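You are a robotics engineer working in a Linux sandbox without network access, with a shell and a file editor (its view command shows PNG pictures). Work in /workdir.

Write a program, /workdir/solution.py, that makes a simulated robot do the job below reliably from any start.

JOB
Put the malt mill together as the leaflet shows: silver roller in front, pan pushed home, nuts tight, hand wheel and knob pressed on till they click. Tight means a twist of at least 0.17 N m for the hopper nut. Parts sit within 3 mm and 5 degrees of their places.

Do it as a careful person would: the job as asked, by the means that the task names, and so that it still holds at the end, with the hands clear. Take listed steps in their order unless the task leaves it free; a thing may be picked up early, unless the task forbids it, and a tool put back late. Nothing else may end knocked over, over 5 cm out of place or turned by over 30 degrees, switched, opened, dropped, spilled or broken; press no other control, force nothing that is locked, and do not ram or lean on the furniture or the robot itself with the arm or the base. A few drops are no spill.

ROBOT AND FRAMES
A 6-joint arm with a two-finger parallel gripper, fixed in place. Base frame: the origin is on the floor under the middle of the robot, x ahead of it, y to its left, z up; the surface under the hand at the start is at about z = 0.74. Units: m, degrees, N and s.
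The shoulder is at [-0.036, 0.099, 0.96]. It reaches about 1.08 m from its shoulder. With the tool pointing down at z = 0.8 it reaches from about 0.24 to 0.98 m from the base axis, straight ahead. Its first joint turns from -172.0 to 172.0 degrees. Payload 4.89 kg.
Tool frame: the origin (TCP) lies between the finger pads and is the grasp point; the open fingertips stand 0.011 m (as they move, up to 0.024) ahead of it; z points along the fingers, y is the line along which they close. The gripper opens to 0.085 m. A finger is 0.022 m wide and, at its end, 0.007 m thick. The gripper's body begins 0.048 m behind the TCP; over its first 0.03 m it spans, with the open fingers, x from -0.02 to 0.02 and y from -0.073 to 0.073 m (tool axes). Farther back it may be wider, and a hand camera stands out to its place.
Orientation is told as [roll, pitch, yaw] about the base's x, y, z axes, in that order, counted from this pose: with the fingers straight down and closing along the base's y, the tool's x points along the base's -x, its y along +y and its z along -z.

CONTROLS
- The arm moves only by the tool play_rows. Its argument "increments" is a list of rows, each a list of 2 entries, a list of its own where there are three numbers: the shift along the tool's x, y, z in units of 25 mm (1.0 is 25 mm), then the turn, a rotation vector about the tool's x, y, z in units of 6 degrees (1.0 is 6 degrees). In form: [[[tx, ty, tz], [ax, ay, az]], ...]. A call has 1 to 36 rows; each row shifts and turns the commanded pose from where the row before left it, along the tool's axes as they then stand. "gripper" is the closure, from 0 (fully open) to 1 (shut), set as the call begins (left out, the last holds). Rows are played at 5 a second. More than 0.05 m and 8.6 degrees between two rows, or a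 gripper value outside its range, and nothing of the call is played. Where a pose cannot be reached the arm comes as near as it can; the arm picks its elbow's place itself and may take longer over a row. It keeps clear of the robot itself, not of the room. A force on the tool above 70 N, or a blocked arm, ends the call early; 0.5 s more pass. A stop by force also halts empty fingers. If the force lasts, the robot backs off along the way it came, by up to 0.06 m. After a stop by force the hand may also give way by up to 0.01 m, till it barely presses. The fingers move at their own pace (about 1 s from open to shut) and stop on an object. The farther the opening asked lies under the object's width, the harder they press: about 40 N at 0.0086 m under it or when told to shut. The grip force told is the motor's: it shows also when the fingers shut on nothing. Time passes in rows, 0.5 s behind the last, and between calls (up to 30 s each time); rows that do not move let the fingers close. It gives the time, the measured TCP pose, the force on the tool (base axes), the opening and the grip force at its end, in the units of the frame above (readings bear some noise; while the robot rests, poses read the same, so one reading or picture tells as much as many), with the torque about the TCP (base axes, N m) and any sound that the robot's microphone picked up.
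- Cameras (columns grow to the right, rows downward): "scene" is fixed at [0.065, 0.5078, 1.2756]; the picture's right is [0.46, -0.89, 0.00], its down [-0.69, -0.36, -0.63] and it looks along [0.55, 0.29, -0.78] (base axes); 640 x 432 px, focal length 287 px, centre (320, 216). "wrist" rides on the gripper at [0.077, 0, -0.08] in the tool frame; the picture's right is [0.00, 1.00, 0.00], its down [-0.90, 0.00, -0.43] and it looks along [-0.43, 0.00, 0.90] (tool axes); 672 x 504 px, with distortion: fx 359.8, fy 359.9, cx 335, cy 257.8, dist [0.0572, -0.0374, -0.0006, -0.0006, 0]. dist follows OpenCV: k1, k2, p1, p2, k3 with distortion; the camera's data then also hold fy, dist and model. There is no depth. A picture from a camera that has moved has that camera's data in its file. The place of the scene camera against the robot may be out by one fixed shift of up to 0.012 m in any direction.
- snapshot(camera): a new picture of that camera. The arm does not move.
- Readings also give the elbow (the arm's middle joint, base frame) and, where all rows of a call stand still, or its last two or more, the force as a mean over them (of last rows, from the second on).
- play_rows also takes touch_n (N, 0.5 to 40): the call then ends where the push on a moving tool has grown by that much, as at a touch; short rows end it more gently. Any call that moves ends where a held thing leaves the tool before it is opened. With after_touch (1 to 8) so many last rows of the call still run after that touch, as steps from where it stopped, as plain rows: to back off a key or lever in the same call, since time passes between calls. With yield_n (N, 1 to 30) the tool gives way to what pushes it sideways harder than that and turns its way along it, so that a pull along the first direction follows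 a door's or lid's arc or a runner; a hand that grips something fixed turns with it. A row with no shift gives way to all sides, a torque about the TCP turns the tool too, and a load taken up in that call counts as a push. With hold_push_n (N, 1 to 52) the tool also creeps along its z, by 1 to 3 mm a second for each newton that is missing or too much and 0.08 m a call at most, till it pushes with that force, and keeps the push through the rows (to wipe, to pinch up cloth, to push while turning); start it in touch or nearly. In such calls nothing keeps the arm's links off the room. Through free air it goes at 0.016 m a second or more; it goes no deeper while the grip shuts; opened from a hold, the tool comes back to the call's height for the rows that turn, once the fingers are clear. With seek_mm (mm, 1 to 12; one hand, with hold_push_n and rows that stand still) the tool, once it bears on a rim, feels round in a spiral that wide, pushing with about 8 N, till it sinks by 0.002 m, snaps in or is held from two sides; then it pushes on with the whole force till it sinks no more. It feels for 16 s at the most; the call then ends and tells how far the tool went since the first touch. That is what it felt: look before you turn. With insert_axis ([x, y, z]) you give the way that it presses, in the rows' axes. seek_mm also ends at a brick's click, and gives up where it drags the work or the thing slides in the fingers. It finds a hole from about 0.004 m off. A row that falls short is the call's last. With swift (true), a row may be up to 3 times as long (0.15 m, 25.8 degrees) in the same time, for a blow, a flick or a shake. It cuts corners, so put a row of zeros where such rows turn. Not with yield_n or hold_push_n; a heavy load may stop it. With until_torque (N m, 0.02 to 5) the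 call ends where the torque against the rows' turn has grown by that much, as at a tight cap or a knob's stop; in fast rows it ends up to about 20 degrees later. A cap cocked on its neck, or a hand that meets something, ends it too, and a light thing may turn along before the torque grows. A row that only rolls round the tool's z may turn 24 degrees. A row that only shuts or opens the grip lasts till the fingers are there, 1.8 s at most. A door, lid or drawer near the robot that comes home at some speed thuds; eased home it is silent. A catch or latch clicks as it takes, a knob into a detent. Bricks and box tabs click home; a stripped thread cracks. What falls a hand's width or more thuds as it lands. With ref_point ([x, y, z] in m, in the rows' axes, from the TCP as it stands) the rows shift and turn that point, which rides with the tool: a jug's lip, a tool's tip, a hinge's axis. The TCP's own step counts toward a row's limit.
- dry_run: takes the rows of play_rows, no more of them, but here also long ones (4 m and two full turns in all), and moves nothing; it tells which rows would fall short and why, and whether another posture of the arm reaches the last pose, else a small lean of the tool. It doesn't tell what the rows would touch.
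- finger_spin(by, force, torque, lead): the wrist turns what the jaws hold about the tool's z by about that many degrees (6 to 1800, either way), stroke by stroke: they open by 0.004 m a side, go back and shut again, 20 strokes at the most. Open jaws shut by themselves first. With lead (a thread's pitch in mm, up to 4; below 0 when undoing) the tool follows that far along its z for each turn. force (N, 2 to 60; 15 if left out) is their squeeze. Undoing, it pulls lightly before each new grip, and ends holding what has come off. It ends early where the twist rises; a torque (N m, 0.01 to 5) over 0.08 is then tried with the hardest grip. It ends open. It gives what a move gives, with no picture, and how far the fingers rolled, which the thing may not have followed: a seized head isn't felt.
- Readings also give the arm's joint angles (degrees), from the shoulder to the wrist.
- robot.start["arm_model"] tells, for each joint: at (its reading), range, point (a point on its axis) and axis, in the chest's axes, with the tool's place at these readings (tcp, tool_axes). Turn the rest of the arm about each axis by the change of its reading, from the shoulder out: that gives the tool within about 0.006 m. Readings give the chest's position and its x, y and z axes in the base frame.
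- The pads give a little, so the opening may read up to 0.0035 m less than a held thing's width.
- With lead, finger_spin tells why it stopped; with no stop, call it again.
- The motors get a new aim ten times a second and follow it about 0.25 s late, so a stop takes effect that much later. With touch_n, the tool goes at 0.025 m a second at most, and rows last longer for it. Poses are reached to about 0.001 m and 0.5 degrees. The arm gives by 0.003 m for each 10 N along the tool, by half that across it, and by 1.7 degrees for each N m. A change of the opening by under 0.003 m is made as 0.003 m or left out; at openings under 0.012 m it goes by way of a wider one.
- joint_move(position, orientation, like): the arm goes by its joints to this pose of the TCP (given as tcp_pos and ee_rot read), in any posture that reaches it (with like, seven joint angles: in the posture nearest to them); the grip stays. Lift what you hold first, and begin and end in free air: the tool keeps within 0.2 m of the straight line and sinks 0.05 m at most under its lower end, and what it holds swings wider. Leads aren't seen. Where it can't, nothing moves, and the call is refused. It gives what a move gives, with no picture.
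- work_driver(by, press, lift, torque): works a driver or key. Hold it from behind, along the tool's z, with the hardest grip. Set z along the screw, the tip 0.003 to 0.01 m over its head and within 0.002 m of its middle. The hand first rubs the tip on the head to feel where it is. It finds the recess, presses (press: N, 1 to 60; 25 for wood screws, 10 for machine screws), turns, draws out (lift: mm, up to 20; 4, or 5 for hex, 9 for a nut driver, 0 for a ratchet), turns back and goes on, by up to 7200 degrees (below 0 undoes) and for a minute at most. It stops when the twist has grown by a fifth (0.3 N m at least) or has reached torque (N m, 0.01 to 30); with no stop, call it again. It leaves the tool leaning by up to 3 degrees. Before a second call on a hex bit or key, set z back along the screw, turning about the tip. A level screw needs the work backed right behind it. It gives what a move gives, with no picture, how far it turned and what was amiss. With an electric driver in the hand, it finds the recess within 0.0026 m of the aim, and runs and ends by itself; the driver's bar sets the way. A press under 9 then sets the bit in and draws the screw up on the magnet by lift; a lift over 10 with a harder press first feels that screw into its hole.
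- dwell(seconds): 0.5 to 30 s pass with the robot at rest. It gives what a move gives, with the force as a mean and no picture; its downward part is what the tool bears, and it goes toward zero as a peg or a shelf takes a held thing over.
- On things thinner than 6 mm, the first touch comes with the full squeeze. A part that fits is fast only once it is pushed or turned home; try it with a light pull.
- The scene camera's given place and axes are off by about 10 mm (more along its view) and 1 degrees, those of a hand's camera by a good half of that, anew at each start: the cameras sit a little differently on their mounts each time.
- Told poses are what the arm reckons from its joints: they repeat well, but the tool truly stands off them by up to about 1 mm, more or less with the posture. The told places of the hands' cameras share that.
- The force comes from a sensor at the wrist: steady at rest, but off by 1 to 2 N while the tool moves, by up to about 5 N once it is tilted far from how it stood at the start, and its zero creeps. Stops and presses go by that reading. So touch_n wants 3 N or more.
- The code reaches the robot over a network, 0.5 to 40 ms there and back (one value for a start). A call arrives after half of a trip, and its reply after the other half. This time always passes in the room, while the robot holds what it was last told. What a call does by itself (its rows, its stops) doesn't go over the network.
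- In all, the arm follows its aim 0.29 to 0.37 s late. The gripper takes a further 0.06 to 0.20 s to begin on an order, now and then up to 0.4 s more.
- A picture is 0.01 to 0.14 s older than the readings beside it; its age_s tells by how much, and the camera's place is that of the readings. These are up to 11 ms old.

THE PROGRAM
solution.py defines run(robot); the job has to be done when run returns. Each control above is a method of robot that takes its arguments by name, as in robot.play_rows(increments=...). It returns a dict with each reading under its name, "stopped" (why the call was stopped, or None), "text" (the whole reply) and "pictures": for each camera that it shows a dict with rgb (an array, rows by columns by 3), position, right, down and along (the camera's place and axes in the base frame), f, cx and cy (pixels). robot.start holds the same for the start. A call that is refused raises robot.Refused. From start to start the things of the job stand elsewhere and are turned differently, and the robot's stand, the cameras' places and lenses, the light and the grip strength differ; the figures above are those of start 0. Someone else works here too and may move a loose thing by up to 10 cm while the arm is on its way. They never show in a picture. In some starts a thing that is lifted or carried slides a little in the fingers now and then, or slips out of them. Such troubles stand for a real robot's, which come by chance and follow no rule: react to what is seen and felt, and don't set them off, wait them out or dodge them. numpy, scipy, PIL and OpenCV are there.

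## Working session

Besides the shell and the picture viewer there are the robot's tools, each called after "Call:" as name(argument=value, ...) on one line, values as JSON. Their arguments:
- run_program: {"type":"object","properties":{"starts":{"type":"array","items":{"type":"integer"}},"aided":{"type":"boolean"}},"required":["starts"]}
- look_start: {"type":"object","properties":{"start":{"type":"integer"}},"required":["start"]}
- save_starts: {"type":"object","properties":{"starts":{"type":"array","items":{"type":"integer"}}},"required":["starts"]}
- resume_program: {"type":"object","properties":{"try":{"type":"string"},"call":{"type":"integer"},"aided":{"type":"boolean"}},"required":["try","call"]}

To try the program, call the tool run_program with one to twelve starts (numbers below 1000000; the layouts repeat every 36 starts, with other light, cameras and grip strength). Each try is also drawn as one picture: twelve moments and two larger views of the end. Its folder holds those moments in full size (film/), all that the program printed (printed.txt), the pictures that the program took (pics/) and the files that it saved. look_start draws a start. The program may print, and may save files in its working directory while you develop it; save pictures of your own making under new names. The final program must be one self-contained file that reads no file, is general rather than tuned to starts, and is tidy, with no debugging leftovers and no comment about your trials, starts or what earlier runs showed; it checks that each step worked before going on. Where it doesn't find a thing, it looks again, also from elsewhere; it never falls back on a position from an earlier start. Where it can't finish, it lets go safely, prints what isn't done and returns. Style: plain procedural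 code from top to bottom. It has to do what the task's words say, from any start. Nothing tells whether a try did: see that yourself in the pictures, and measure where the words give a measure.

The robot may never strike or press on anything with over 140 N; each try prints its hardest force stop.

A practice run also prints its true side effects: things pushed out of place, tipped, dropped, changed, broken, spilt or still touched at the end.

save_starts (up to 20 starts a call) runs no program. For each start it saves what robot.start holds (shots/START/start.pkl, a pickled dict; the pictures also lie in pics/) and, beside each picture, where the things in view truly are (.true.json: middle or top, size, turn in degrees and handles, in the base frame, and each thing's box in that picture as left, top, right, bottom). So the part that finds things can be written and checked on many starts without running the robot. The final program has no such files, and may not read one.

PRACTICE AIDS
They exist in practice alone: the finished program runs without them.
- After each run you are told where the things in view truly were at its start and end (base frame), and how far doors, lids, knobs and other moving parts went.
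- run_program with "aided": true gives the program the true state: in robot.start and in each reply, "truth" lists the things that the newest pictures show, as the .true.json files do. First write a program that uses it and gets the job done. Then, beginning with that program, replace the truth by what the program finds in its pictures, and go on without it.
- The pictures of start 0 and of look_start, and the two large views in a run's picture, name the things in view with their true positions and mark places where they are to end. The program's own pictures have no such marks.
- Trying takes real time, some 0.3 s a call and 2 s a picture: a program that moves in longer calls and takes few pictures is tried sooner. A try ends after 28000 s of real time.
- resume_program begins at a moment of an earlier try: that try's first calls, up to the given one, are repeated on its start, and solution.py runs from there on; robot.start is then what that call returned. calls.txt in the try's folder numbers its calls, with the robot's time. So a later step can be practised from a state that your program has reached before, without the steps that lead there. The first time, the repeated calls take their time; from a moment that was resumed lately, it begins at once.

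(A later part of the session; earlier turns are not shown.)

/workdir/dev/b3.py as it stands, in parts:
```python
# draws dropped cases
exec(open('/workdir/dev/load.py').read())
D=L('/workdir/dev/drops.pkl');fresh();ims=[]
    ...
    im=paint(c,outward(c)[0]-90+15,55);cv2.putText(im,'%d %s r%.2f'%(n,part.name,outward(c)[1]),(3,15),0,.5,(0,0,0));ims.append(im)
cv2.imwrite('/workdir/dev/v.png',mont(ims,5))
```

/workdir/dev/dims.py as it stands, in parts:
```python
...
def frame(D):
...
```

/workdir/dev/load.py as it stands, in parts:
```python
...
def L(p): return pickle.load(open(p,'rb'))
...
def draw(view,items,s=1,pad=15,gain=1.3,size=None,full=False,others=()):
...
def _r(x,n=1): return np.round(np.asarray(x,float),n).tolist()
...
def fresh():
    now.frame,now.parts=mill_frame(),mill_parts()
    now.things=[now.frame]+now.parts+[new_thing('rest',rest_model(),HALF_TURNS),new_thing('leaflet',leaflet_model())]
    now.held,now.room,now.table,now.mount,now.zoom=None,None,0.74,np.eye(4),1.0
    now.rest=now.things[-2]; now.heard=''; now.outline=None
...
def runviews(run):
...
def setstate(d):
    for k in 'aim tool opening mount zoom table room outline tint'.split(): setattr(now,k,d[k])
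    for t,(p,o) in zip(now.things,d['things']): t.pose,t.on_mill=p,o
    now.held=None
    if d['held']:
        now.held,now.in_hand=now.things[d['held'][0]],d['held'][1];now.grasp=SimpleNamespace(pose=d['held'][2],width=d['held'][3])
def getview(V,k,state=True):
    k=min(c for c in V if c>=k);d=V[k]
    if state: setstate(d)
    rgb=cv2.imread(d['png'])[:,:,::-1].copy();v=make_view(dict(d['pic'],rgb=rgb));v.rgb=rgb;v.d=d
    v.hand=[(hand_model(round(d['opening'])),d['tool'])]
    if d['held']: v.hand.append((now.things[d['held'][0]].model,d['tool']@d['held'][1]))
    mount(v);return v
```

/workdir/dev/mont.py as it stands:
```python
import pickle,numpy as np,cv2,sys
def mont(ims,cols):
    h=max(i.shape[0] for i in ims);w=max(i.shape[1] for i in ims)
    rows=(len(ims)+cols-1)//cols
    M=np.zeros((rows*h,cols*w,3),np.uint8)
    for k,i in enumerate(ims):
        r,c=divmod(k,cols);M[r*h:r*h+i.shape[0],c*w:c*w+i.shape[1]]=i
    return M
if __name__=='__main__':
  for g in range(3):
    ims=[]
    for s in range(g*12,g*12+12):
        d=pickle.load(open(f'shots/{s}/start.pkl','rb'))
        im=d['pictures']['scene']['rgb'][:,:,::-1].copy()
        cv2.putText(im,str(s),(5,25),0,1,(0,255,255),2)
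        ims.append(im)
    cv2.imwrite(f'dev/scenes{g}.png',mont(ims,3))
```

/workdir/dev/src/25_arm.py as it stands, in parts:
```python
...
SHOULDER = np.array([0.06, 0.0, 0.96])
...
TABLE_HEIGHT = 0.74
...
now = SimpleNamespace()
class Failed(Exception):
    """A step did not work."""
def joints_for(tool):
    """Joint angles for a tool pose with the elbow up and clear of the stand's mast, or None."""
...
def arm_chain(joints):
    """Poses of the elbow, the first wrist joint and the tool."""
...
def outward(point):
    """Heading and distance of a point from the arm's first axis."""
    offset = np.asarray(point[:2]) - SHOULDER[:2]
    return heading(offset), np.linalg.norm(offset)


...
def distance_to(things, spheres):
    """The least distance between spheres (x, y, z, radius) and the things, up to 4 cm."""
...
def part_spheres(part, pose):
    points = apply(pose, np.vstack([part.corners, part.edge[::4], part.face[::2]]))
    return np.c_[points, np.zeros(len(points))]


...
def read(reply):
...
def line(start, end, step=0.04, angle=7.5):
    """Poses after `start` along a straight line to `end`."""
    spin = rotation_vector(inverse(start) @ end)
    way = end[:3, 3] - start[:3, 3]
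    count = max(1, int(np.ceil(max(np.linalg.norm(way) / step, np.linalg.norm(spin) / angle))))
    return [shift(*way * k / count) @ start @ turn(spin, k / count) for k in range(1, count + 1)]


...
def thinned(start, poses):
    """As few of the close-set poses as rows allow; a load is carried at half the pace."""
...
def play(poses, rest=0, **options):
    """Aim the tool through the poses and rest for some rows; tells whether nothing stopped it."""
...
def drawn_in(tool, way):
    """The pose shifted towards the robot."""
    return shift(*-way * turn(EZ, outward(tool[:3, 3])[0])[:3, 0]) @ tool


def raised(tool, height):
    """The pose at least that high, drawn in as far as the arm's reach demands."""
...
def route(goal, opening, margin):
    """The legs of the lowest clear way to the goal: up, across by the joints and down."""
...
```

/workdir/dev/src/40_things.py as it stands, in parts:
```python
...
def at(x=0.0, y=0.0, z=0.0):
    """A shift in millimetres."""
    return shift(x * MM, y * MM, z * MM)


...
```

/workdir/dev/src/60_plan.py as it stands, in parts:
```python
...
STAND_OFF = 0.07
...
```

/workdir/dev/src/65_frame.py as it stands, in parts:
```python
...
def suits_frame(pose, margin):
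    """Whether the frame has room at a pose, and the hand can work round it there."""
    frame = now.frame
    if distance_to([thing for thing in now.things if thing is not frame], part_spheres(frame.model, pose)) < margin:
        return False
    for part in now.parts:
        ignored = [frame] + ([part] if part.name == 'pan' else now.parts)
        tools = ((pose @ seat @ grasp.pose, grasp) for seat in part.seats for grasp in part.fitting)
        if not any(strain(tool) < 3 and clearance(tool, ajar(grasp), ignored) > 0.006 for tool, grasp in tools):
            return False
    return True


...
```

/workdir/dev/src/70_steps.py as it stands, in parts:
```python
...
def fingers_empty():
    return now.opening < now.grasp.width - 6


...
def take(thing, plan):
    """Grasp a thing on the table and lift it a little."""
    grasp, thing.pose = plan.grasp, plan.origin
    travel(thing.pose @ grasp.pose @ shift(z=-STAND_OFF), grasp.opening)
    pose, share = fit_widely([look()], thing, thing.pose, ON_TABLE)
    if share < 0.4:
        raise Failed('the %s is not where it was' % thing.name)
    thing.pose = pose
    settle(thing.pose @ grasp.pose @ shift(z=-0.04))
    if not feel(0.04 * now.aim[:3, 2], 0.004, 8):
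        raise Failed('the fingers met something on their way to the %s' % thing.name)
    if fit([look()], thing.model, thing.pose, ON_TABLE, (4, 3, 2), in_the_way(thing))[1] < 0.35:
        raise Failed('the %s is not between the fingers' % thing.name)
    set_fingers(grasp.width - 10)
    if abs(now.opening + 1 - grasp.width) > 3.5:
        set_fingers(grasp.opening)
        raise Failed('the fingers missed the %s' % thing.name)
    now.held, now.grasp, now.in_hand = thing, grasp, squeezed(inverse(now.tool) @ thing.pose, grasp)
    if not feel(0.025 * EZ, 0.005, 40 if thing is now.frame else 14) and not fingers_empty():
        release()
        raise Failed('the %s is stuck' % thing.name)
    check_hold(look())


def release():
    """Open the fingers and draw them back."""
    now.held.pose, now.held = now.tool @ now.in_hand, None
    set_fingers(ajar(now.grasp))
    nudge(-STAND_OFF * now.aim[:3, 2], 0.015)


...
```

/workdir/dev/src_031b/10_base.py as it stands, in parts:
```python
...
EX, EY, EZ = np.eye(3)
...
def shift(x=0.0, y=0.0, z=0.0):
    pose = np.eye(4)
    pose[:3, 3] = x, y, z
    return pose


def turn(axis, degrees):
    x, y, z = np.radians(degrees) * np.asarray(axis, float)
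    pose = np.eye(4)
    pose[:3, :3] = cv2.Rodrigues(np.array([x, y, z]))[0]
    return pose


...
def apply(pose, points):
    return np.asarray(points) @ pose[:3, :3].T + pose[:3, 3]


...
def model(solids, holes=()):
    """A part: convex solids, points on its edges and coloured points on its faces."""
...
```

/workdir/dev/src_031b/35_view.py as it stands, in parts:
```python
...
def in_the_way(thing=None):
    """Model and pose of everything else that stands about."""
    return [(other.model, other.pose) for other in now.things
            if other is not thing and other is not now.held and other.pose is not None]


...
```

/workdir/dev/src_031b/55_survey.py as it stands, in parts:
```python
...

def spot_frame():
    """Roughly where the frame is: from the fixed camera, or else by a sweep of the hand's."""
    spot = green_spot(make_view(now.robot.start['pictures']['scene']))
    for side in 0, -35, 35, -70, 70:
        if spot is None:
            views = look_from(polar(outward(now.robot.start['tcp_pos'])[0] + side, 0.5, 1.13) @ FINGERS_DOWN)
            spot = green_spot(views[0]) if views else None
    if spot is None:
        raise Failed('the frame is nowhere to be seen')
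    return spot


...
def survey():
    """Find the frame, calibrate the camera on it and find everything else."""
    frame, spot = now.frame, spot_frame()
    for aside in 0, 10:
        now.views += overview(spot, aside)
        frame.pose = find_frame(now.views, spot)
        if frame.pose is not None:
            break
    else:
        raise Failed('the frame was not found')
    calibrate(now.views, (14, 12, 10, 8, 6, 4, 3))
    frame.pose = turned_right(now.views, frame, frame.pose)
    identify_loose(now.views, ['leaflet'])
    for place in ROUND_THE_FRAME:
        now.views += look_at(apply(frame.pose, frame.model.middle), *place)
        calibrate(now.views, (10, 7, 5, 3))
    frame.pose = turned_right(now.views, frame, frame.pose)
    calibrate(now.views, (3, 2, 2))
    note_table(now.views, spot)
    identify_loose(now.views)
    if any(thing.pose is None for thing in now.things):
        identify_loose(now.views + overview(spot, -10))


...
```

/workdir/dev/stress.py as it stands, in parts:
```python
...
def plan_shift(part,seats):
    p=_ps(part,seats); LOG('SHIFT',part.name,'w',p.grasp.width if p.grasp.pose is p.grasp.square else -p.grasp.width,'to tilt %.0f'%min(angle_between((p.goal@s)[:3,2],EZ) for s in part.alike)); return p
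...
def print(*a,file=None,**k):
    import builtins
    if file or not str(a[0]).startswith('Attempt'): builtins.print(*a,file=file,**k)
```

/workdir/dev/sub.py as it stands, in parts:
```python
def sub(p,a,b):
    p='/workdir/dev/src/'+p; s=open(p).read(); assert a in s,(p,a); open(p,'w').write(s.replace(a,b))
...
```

```bash
cd /workdir && cat > /tmp/p.py <<'EOF'
exec(open('dev/sub.py').read())
sub('55_survey.py','def spot_frame(','''def leave_start():
    """Swing the arm into the range of joint angles that is used here, and lift the hand."""
    poses, forward = [now.aim], -np.sign(outward(now.aim[:3, 3])[0])
    while joints_for(poses[-1]) is None and len(poses) < 30:
        poses.append(shift(*SHOULDER) @ turn(EZ, 2 * forward) @ shift(*-SHOULDER) @ drawn_in(poses[-1], 0.004))
    high = raised(poses[-1], TABLE_HEIGHT + 0.36)
    if high is None or not play([shift(z=0.02) @ pose for pose in poses] + line(shift(z=0.02) @ poses[-1], high)):
        raise Failed('the arm cannot leave its start')


def spot_frame(''')
sub('55_survey.py',"    frame, spot = now.frame, spot_frame()\n","    leave_start()\n    frame, spot = now.frame, spot_frame()\n")
sub('65_frame.py',"""    if distance_to([thing for thing in now.things if thing is not frame], part_spheres(frame.model, pose)) < margin:
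        return False""","""    others = [thing for thing in now.things if thing is not frame]
    if any(distance_to(others, part_spheres(frame.model, at(z=z) @ pose)) < margin for z in (0, 15, 30)):
        return False""")
sub('70_steps.py',"""    release()
    if thing.pose[2, 3] < goal[2, 3] + 0.02:
        thing.pose = goal
""","""    if not fingers_empty() and apply(now.tool @ now.in_hand - goal, thing.model.middle)[2] > 0.009:
        raise Failed('there is something in the way of the %s' % thing.name)
    release()
    thing.pose = goal
""")
EOF
python3 /tmp/p.py; W=900 dev/ssum.sh 032 | awk '/== start(100|101|105|110|111|106)/{p=1} /== start(102|103|104|107|108|109)/{p=0} p' | cut -c1-520
```

```text
== start100 1169.2 END cpu 401 #582 moun Stopped: no attempt with the keeper worked.
ex pan 0.57 0.70
silver roller @[265 -134 16]t0
keeper !keeper: the keeper was not found !keeper: the keeper was not found !keeper: the keeper was not found !keeper: the keeper was not found !keeper: the keeper was not found !keeper: the keeper was not found !keeper: the keeper was not found !keeper: the keeper was not found !keeper: the keeper was not found !keeper: the keeper was not found !keeper: the keeper was not found 

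== start101 3063.3 END cpu 1023 #1191 mo Stopped: no attempt with the nut worked.
 black roller @[128 22 67]t47
keeper @[63 -181 11]t90 sh 29->90 @[-219 -85 12]t89 sh 68->15 @[-218 -94 16]t0 !keeper: the keeper is not between the fingers @[413 -267 15]t0
keeper @[62 -229 14]t180 sh 22->75 @[-209 -129 16]t0 !nut: the nut is not where it was !nut: the nut was not found !nut: the nut was not found !nut: the nut was not found !nut: the nut was not found !nut: the nut was not found !nut: the nut was not found @[-14 -51 80]t110 sh -25->110 !nut: the nut is not where it was !nut: the nut was not found @[-15 -38 56]t123 NOGET !nut: the nut was not found !nut: the nut was not found 

== start105  971.9 END cpu 429 #330 moun Stopped: no attempt with the silver roller worked.
 pan @[-2 -55 33]t0
black roller @[131 64 17]t2
silver roller @[163 -135 15]t0 NOGET @[163 -135 16]t0 NOGET @[163 -135 15]t0 NOGET @[163 -135 15]t0 NOGET @[163 -135 16]t0 NOGET @[163 -135 15]t0 NOGET @[163 -135 16]t0 NOGET @[163 -135 16]t0 NOGET @[163 -135 16]t0 NOGET @[163 -135 16]t0 NOGET @[163 -135 16]t0 NOGET 

== start106 1800.4 END cpu 347 #839 moun The mill is assembled.
!frame:  in row 5: the force on the tool passed its limit at 70 N (the readings are from after the stop); the commanded pose is now the measured one ex pan 0.67 0.67
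black roller @[319 27 21]t0 > seek #164
keeper @[-65 -1 107]t1 sh 54->0
hopper @[-188 105 41]t52 !hopper: LEFT @[-209 130 40]t57 sh 54->0 @[402 -239 37]t0
nut @[64 -0 143]t1 !guard: the fingers missed the guard @[-204 36 12]t0
guard @[-146 33 12]t0 sh 14.4->0 @[-206 -10 12]t0
knob @[-303 -58 13]t0 

== start110 3370.8 END cpu 882 #1493 mou Stopped: no attempt with the hand wheel worked.
 pan @[-187 -95 21]t0 ex pan 0.62 0.65
black roller @[-6 113 39]t24 ex black roller 0.59 0.63 NOGET @[310 -65 21]t0
silver roller @[293 -35 21]t0
keeper @[6 -157 12]t90 sh 68->90 @[-219 -111 11]t90 sh 68->0 @[-218 -109 15]t0 sh 54->0 !hopper: the fingers met something on their way to the hopper @[-228 243 36]t0 sh 2.8->0
hopper @[-177 88 40]t57 sh 54->0 @[-220 58 37]t0 !nut: the nut is not where it was @[5 -237 13]t179 sh 25->100
nut @[-1 -197 13]t0 !nut: the nut is not where it was @[-192 -141 12]t87 sh 25->0
nut @[-147 -170 12]t179 sh 25->101 @[-169 -129 12]t84 sh 25->0 @[-176 -96 12]t0
guard @[-158 -7 13]t128 sh 3.5->45 @[-231 -69 12]t0 sh 18->0
lid @[-480 118 13]t0 sh 18->0 @[-233 -72 13]t0 > seek #1068
knob @[-146 5 14]t92 sh 28->0 @[-189 -57 13]t179 sh 28->90 @[-188 -57 14]t89 sh 28->30 @[-188 -64 12]t178 sh 28->92 @[-189 -56 14]t89 sh 22->0 !hand wheel: the hand wheel is not between the fingers @[263 -191 20]t0 sh 22->0 !hand wheel: the hand wheel is not between the fingers @[261 -190 20]t0 sh 22->0 !hand wheel: the hand wheel is not between the fingers @[258 -190 20]t0 sh 22->0 !hand wheel: the hand wheel is not between the fingers @[256 -189 20]t0 sh 22->0
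hand wheel @[289 -191 20]t0 sh 22->0 !hand wheel: the hand wheel is not between the fingers @[288 -189 21]t0 sh 22->0 !hand wheel: the fingers met something on their way to the hand wheel @[286 -188 20]t0 sh 22->0 !hand wheel: the hand wheel is not between the fingers @[284 -186 21]t0 sh 22->0 !hand wheel: the hand wheel is not between the fingers @[283 -184 20]t0 sh 22->0 !hand wheel: the fingers met something on their way to the hand wheel @[282 -183 20]t0 sh 22->0 !hand wheel: the hand wheel is not between the f

== start111  655.9 END cpu 216 #247 moun Stopped: no attempt with the pan worked.
 pan @[-222 -102 28]t90 sh 2.4->0 !pan: the arm was stopped on its way: out of reach approached as far as the arm can @[-222 -102 28]t90 sh 2.4->0 !pan: the arm was stopped on its way: out of reach approached as far as the arm can @[-222 -102 28]t90 sh 2.4->0 !pan: the arm was stopped on its way: out of reach approached as far as the arm can @[-222 -102 28]t90 sh 2.4->0 !pan: the arm was stopped on its way: out of reach approached as far as the arm can @[-222 -102 28]t90 sh 2.4->0 !pan: the arm was stopped on its w
```

Call:
save_starts(starts=[55,91,127,163,199,235,271,307,343,318,354,390,426,462,498,534,570,606,642,678])

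```text
shots/55: start.pkl, pics/000_scene.true.json, pics/000_wrist.true.json
shots/91: start.pkl, pics/000_scene.true.json, pics/000_wrist.true.json
shots/127: start.pkl, pics/000_scene.true.json, pics/000_wrist.true.json
shots/163: start.pkl, pics/000_scene.true.json, pics/000_wrist.true.json
shots/199: start.pkl, pics/000_scene.true.json, pics/000_wrist.true.json
shots/235: start.pkl, pics/000_scene.true.json, pics/000_wrist.true.json
shots/271: start.pkl, pics/000_scene.true.json, pics/000_wrist.true.json
shots/307: start.pkl, pics/000_scene.true.json, pics/000_wrist.true.json
shots/343: start.pkl, pics/000_scene.true.json, pics/000_wrist.true.json
shots/318: start.pkl, pics/000_scene.true.json, pics/000_wrist.true.json
shots/354: start.pkl, pics/000_scene.true.json, pics/000_wrist.true.json
shots/390: start.pkl, pics/000_scene.true.json, pics/000_wrist.true.json
shots/426: start.pkl, pics/000_scene.true.json, pics/000_wrist.true.json
shots/462: start.pkl, pics/000_scene.true.json, pics/000_wrist.true.json
shots/498: start.pkl, pics/000_scene.true.json, pics/000_wrist.true.json
shots/534: start.pkl, pics/000_scene.true.json, pics/000_wrist.true.json
shots/570: start.pkl, pics/000_scene.true.json, pics/000_wrist.true.json
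shots/606: start.pkl, pics/000_scene.true.json, pics/000_wrist.true.json
shots/642: start.pkl, pics/000_scene.true.json, pics/000_wrist.true.json
shots/678: start.pkl, pics/000_scene.true.json, pics/000_wrist.true.json
```

```bash
cd /workdir && grep -B12 -m1 'TROUBLE frame' runs/032_start106/log.txt | cut -c1-200; echo; grep -B8 -m1 'TROUBLE pan.*reach' runs/032_start111/log.txt | cut -c1-420; echo; grep -B14 -m1 'TROUBLE hand wheel' runs/032_start110/log.txt | cut -c1-200; echo;  grep -B6 -m1 'TROUBLE nut' runs/032_start101/log.txt | cut -c1-200; grep -E 'DROP|thud' runs/032_start10[01]/log.txt | cut -c1-200
```

```text
  50.6 > take frame #30 cpu 21
  65.7 #32 look
  65.7    fit frame [-0.0, 0.2, 0.0, 0.1, -0.0, -0.1] 0.89
  72.5 #36 11 {'touch_n': 8.0} F [-0.1, 0.2, 0.5] w 68.5  
  72.5 #37 look
  72.5    fit frame [-0.4, 0.1, 0.2, 0.0, -0.0, -0.0] 0.81
  75.9 #39 6 {'touch_n': 40.0} F [-0.9, -0.3, -22.6] w 50.0  
  75.9 #40 look
  75.9    tight [0.3, 0.0, -0.4, 0.1, 0.1, -0.0] 0.65
  75.9    in hand [-0.2, -0.1, -1.1, 0.4, 1.0, -0.1] 0.79
  75.9 > set_down #40 cpu 22
  77.9 #41 7 {} F [0.5, 0.3, 0.4] w 55.2 stopped in row 5: the force on the tool passed its limit at 70 N (the readings are from after the stop); the commanded pose is now the measured one {'stops so 
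  77.9 TROUBLE frame [-61.0, -27.0, 136.0]  in row 5: the force on the tool passed its limit at 70 N (the readings are from after the stop); the commanded pose is now the measured one

 146.6       poses pan [1.23, 1.23, 1.23, 1.23, 1.1] 1.23 [-222.0, -102.0, 28.0] share 0.82 tilt 90
 146.6 FOUND pan [-222.0, -102.0, 28.0] tilt 90
 146.6 > mount_part pan #74 cpu 40
 146.6 plan pan None
 146.6 > plan_shift pan #74 cpu 40
 146.6 SHIFT pan w 2.4 to tilt 0
 146.6 > take pan #74 cpu 40
 155.7 #75 19 {'gripper': 0.88} F [-3.6, 1.4, -2.5] w 10.8  {'out of reach, approached as far as the arm can': "row 13 (row 13: the arm would meet the robot's body; short by 0.006 m and 2.0 degrees)"}
 155.7 TROUBLE pan [-325.0, -108.0, 130.0] the arm was stopped on its way: out of reach, approached as far as the arm can

2759.2 > mount_part hand wheel #1233 cpu 681
2759.2 plan hand wheel None
2759.2 > plan_shift hand wheel #1233 cpu 681
2759.2 SHIFT hand wheel w 22 to tilt 0
2759.2 > take hand wheel #1233 cpu 682
2768.0 #1235 look
2768.0    fit hand wheel [-0.0, 0.2, 0.1, -0.0, 0.0, -0.6] 0.76
2768.0    fit hand wheel [-6.7, 0.7, 0.0, 0.0, 0.0, 1.0] 0.80
2768.0    fit hand wheel [-0.0, 3.6, 0.0, 0.0, 0.0, -9.6] 0.76
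2768.0    fit hand wheel [-1.5, -2.9, 0.1, -0.0, 0.0, -1.9] 0.76
2768.0    fit hand wheel [-5.1, 1.1, 0.1, -0.0, 0.0, 4.7] 0.76
2768.0    fit hand wheel [-1.2, -5.1, 0.0, -0.0, 0.0, 0.8] 0.78
2773.5 #1238 10 {'touch_n': 8.0} F [0.7, 0.6, 0.1] w 30.0  
2773.5 #1239 look
2773.5 TROUBLE hand wheel [267.0, -191.0, 38.0] the hand wheel is not between the fingers

 764.8    fit frame [0.1, -0.0, 0.1, -0.0, 0.0, 0.0] 0.89
 764.8 seated hopper [0.5, 0.3, 0.3, 0.1, 0.0, -0.2] 0.90
 764.8 > mount_part nut #353 cpu 116
 764.8 plan nut 0.13
 764.8 > take nut #353 cpu 116
 769.5 #355 look
 769.5 TROUBLE nut [-24.0, -147.0, 101.0] the nut is not where it was
runs/032_start100/log.txt: 215.7 #105 4 {'gripper': 0.51} F [-1.1, -0.2, 0.1] w 42.1  {'heard': 'thud'}
runs/032_start100/log.txt: 216.9 DROP silver roller 12 52
runs/032_start100/log.txt: 325.9 #153 4 {'gripper': 0.62} F [-0.7, -1.4, -0.1] w 31.7  {'heard': 'thud, thud'}
runs/032_start100/log.txt: 327.1 DROP keeper 15 33
runs/032_start101/log.txt: 176.7 DROP black roller 23 39
runs/032_start101/log.txt: 329.1 #146 4 {'gripper': 0.62} F [0.2, 0.9, -0.7] w 31.7  {'heard': 'thud, thud'}
runs/032_start101/log.txt: 330.2 DROP keeper 25 36
runs/032_start101/log.txt: 592.0 #270 4 {'gripper': 0.62} F [0.4, -0.3, 0.3] w 31.7  {'heard': 'thud, thud, thud'}
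runs/032_start101/log.txt: 593.4 DROP keeper 23 43
```

```bash
cd /workdir && cat > /tmp/d.py <<'EOF'
exec(open('/workdir/dev/load.py').read())
ims=[]
for run,k,names in [('032_start106',40,['frame']),('032_start106',45,['frame']),('032_start110',1235,['hand wheel']),('032_start110',1239,['hand wheel']),('032_start101',150,['nut','keeper']),('032_start101',355,['nut'])]:
    V=runviews(run);v=getview(V,k)
    items=[(t.model,t.pose) for t in now.things if t.pose is not None and t.name in names and t is not now.held]
    if now.held: items.append((now.held.model,now.tool@now.in_hand))
    im=draw(v,items,s=0.8,full=True,others=in_the_way());cv2.putText(im,run[9:]+' '+str(v.d['calls']),(5,20),0,.7,(0,255,255),2);ims.append(im)
cv2.imwrite('/workdir/dev/v.png',mont(ims,3))
EOF
python3 /tmp/d.py; grep -A14 -m1 'TROUBLE frame' runs/032_start106/log.txt | cut -c1-200; sed -n '41,43p' runs/032_start106/calls.txt | cut -c1-700
```

```text
  77.9 TROUBLE frame [-61.0, -27.0, 136.0]  in row 5: the force on the tool passed its limit at 70 N (the readings are from after the stop); the commanded pose is now the measured one
  77.9 > clear_hand #41 cpu 22
  77.9 > set_down #41 cpu 22
  79.7 #42 5 {} F [-1.6, -2.1, 4.4] w 52.4  {'stops so far': '1, the hardest at 70 N'}
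  81.6 #43 26 {'touch_n': 12.0} F [-0.3, -1.1, 3.4] w 52.4 stopped in row 7: the force on the tool changed by as much as was asked; the commanded pose now lies on the row's line, as far along as the t
  83.4 #44 26 {'touch_n': 12.0} F [-0.6, -0.9, 2.2] w 52.4 stopped in row 7: force on the tool chang {'stops so far': '1, the hardest at 70 N'}
  83.4 > release #44 cpu 22
  84.5 #45 1 {'gripper': 0.32} F [0.0, -0.1, 0.0] w 58.4  {'stops so far': '1, the hardest at 70 N'}
  86.2 #46 5 {} F [0.2, -0.1, -0.5] w 58.4  {'stops so far': '1, the hardest at 70 N'}
  86.2 > find_mill #46 cpu 22
  88.3 #47 7 {} F [0.7, -0.2, 0.3] w 58.4  {'stops so far': '1, the hardest at 70 N'}
  89.8 #48 1 {'gripper': 0.0} F [0.4, -0.1, 0.8] w 85.3  {'stops so far': '1, the hardest at 70 N'}
  89.8 #49 look
  92.6 #50 10 {} F [0.2, -0.2, 0.1] w 85.3  {'stops so far': '1, the hardest at 70 N'}
  92.6 #51 look
41 77.9 s play_rows
42 79.7 s play_rows
43 81.6 s play_rows
```

View /workdir/dev/v.png

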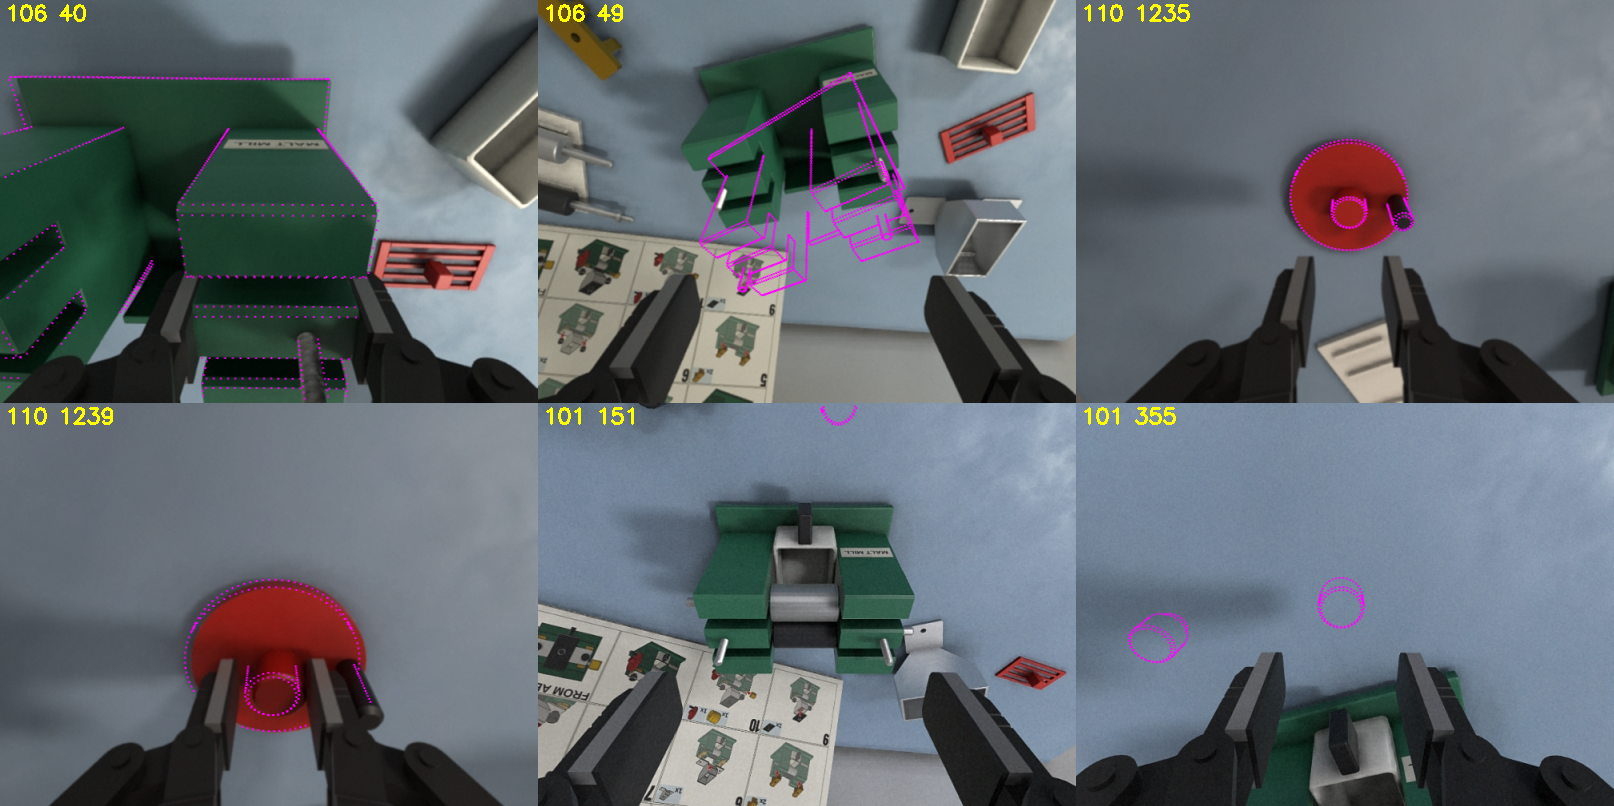

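```bash
cd /workdir && cat > /tmp/d.py <<'EOF'
exec(open('/workdir/dev/load.py').read())
fresh();now.heard=''
for s in sorted(int(p.split('/')[-1]) for p in glob.glob('/workdir/shots/*')):
    d=L('/workdir/shots/%d/start.pkl'%s);read(d);j=joints_for(now.tool)
    if s>35: print(s,_r(outward(d['tcp_pos']),2),_r(d['tcp_pos'][2],2),_r(d['joint angles'][:2],0),'' if j is not None else 'NONE',end='; ')
print()
setstate(L('/workdir/runs/032_start111/state_74.pkl'));part=now.parts[0];seats=[now.frame.pose@s for s in part.seats]
p=plan_shift(part,seats);T=p.origin@p.grasp.pose;print(joints_for(T),joints_for(T@shift(z=-STAND_OFF)),joints_for(now.aim))
for leg in route(T@shift(z=-STAND_OFF),85,0.016): print([_r(joints_for(q),0) for q in leg[::12]+leg[-1:]])
D=L('/workdir/dev/drops.pkl')[:492]
f=sorted(glob.glob('/workdir/runs/032_start105/state_*.pkl'),key=lambda p:int(p.split('_')[-1][:-4]))[-1];d=L(f);D.append(dict(state=d,k=3,pose=d['things'][3][0],off=False));pickle.dump(D,open('/workdir/dev/drops.pkl','wb'))
EOF
python3 /tmp/d.py; python3 dev/b3.py 492; grep -h "robot's body" runs/0[0-3]*/log.txt | cut -c1-60 | wc -l;  grep -l "robot's body" runs/0[0-3]*/log.txt; grep "robot's body" runs/032_start111/log.txt | cut -c90-250 | head -12
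```

```text
55 [25.78, 0.58] 1.1 [12.0, 10.0] ; 91 [29.02, 0.49] 1.05 [13.0, -2.0] ; 102 [-98.91, 0.56] 1.11 [-113.0, 8.0] NONE; 127 [17.03, 0.59] 1.07 [4.0, 11.0] ; 138 [-64.6, 0.44] 1.08 [-82.0, -9.0] ; 163 [91.74, 0.53] 1.09 [77.0, 3.0] ; 174 [-94.61, 0.56] 1.09 [-108.0, 8.0] NONE; 199 [87.69, 0.5] 1.07 [72.0, 0.0] ; 210 [-100.0, 0.78] 1.04 [-110.0, 41.0] NONE; 235 [46.35, 0.56] 1.11 [32.0, 7.0] ; 246 [-74.16, 0.54] 1.1 [-88.0, 5.0] ; 271 [39.76, 0.59] 1.09 [27.0, 12.0] ; 282 [-45.82, 0.54] 1.08 [-60.0, 5.0] ; 307 [16.46, 0.45] 1.09 [-1.0, -8.0] ; 318 [-77.11, 0.58] 1.03 [-90.0, 12.0] ; 343 [8.71, 0.49] 1.05 [-7.0, -1.0] ; 354 [-37.81, 0.49] 1.13 [-54.0, -2.0] ; 390 [-69.72, 0.48] 1.06 [-86.0, -2.0] ; 426 [-57.08, 0.47] 1.12 [-74.0, -5.0] ; 462 [-61.1, 0.6] 1.07 [-74.0, 14.0] ; 498 [-36.9, 0.43] 1.06 [-55.0, -10.0] ; 534 [-67.07, 0.48] 1.09 [-83.0, -4.0] ; 570 [-20.33, 0.46] 1.09 [-37.0, -7.0] ; 606 [-39.44, 0.57] 1.05 [-53.0, 10.0] ; 642 [-99.06, 0.51] 1.1 [-114.0, 0.0] NONE; 678 [-13.53, 0.5] 1.11 [-29.0, -1.0] ; 
[  84.036   53.995   95.33   161.804  149.636 -105.268] [ 89.426  48.69   95.355 147.255 150.375 -94.575] [ 52.522  17.338 107.688 128.109  81.01  -70.979]
[[53.0, 17.0, 108.0, 128.0, 81.0, -71.0], [53.0, 17.0, 108.0, 128.0, 81.0, -71.0]]
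[[53.0, 17.0, 108.0, 128.0, 81.0, -71.0], [53.0, 17.0, 108.0, 128.0, 81.0, -71.0]]
[[53.0, 18.0, 108.0, 128.0, 82.0, -71.0], [58.0, 21.0, 106.0, 130.0, 91.0, -74.0], [62.0, 24.0, 104.0, 132.0, 100.0, -77.0], [67.0, 27.0, 103.0, 133.0, 109.0, -80.0], [72.0, 31.0, 101.0, 135.0, 118.0, -83.0], [77.0, 34.0, 100.0, 137.0, 127.0, -86.0], [81.0, 37.0, 98.0, 138.0, 135.0, -90.0], [86.0, 40.0, 97.0, 140.0, 144.0, -93.0], [89.0, 42.0, 95.0, 141.0, 150.0, -95.0]]
[[89.0, 42.0, 95.0, 141.0, 150.0, -95.0], [89.0, 42.0, 95.0, 141.0, 150.0, -95.0]]
[[89.0, 43.0, 96.0, 141.0, 150.0, -95.0], [89.0, 47.0, 95.0, 146.0, 150.0, -95.0], [89.0, 49.0, 95.0, 147.0, 150.0, -95.0]]
26
runs/028_start30/log.txt
runs/029_start6/log.txt
runs/032_start108/log.txt
runs/032_start111/log.txt
 far as the arm can': "row 13 (row 13: the arm would meet the robot's body; short by 0.006 m and 2.0 degrees)"}
 far as the arm can': "row 13 (row 13: the arm would meet the robot's body; short by 0.006 m and 2.0 degrees)"}
s far as the arm can': "row 13 (row 13: the arm would meet the robot's body; short by 0.006 m and 2.0 degrees)"}
s far as the arm can': "row 13 (row 13: the arm would meet the robot's body; short by 0.005 m and 2.0 degrees)"}
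s far as the arm can': "row 13 (row 13: the arm would meet the robot's body; short by 0.006 m and 2.0 degrees)"}
s far as the arm can': "row 13 (row 13: the arm would meet the robot's body; short by 0.006 m and 2.0 degrees)"}
s far as the arm can': "row 13 (row 13: the arm would meet the robot's body; short by 0.005 m and 2.0 degrees)"}
s far as the arm can': "row 13 (row 13: the arm would meet the robot's body; short by 0.006 m and 2.0 degrees)"}
s far as the arm can': "row 13 (row 13: the arm would meet the robot's body; short by 0.007 m and 2.0 degrees)"}
s far as the arm can': "row 13 (row 13: the arm would meet the robot's body; short by 0.005 m and 2.0 degrees)"}
s far as the arm can': "row 13 (row 13: the arm would meet the robot's body; short by 0.005 m and 1.0 degrees)"}
```

View /workdir/dev/v.png

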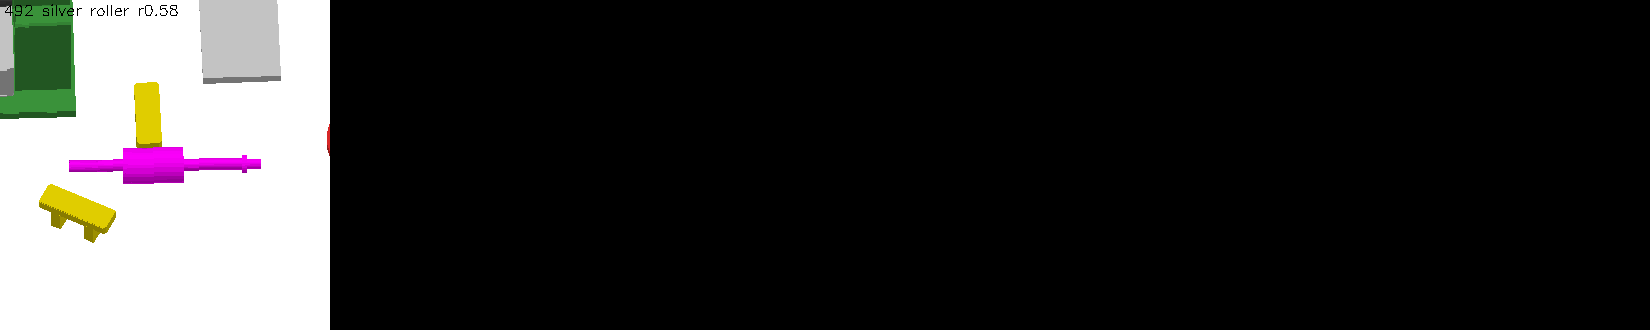

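```bash
cd /workdir && grep -m1 -B3 -A1 "robot's body" runs/029_start6/log.txt runs/032_start108/log.txt | cut -d/ -f2- | cut -c1-250; cat > /tmp/d.py <<'EOF'
exec(open('/workdir/dev/load.py').read())
fresh()
def cam_gap(j):
    e,w,t=arm_chain(j);pts=np.linspace(e[:3,3],w[:3,3],20);c=apply(t,[0.082,0,-0.091])
    return _r([np.linalg.norm(pts-c,axis=1).min()*1000,np.linalg.norm(pts-apply(t,[0,0,-0.1]),axis=1).min()*1000],0)
setstate(L('/workdir/runs/032_start111/state_74.pkl'));part=now.parts[0];seats=[now.frame.pose@s for s in part.seats]
p=plan_shift(part,seats);T=p.origin@p.grasp.pose
legs=route(T@shift(z=-STAND_OFF),85,0.016);poses=[now.aim]
for leg in legs:
    if len(leg) > 1 or not np.allclose(poses[-1], leg[0], atol=1e-5): poses += thinned(poses[-1], leg) + [leg[-1]] * 2
print(len(poses)-1)
for i,q in enumerate(poses): 
    if i>8: print(i,_r(joints_for(q),0),cam_gap(joints_for(q)))
EOF
python3 /tmp/d.py
```

```text
029_start6/log.txt- 349.5 #186 look
029_start6/log.txt- 349.5    fit frame [-0.3, 0.1, -0.0, 0.0, -0.0, 0.1] 0.85
029_start6/log.txt- 349.5 > search nut #186 cpu 29
029_start6/log.txt: 351.7 #187 10 {} F [0.5, 0.4, 0.2] w 85.1  {'out of reach, approached as far as the arm can': "row 7 (row 7: the arm would meet the robot's body; short by 0.025 m and 4.0 degrees)"}
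029_start6/log.txt- 353.9 #189 look
--
032_start108/log.txt- 165.8 > plan_shift pan #79 cpu 47
032_start108/log.txt- 165.8 SHIFT pan w 2.4 to tilt 0
032_start108/log.txt- 165.8 > take pan #79 cpu 47
032_start108/log.txt: 176.0 #80 19 {'gripper': 0.88} F [-6.6, 5.2, -1.1] w 10.9  {'out of reach, approached as far as the arm can': "row 16 (row 16: the arm would meet the robot's body; short by 0.011 m and 0.0 degrees)"}
032_start108/log.txt- 176.0 TROUBLE pan [-345.0, -166.0, 104.0] the arm was stopped on its way: out of reach, approached as far as the arm can
19
9 [78.0, 34.0, 99.0, 137.0, 128.0, -87.0] [120.0, 157.0]
10 [80.0, 36.0, 99.0, 138.0, 133.0, -89.0] [116.0, 149.0]
11 [83.0, 38.0, 98.0, 139.0, 138.0, -91.0] [113.0, 140.0]
12 [86.0, 40.0, 97.0, 140.0, 144.0, -93.0] [112.0, 131.0]
13 [89.0, 42.0, 95.0, 141.0, 150.0, -95.0] [113.0, 123.0]
14 [89.0, 42.0, 95.0, 141.0, 150.0, -95.0] [113.0, 123.0]
15 [89.0, 42.0, 95.0, 141.0, 150.0, -95.0] [113.0, 123.0]
16 [89.0, 46.0, 96.0, 145.0, 150.0, -95.0] [113.0, 123.0]
17 [89.0, 49.0, 95.0, 147.0, 150.0, -95.0] [113.0, 123.0]
18 [89.0, 49.0, 95.0, 147.0, 150.0, -95.0] [113.0, 123.0]
19 [89.0, 49.0, 95.0, 147.0, 150.0, -95.0] [113.0, 123.0]
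```

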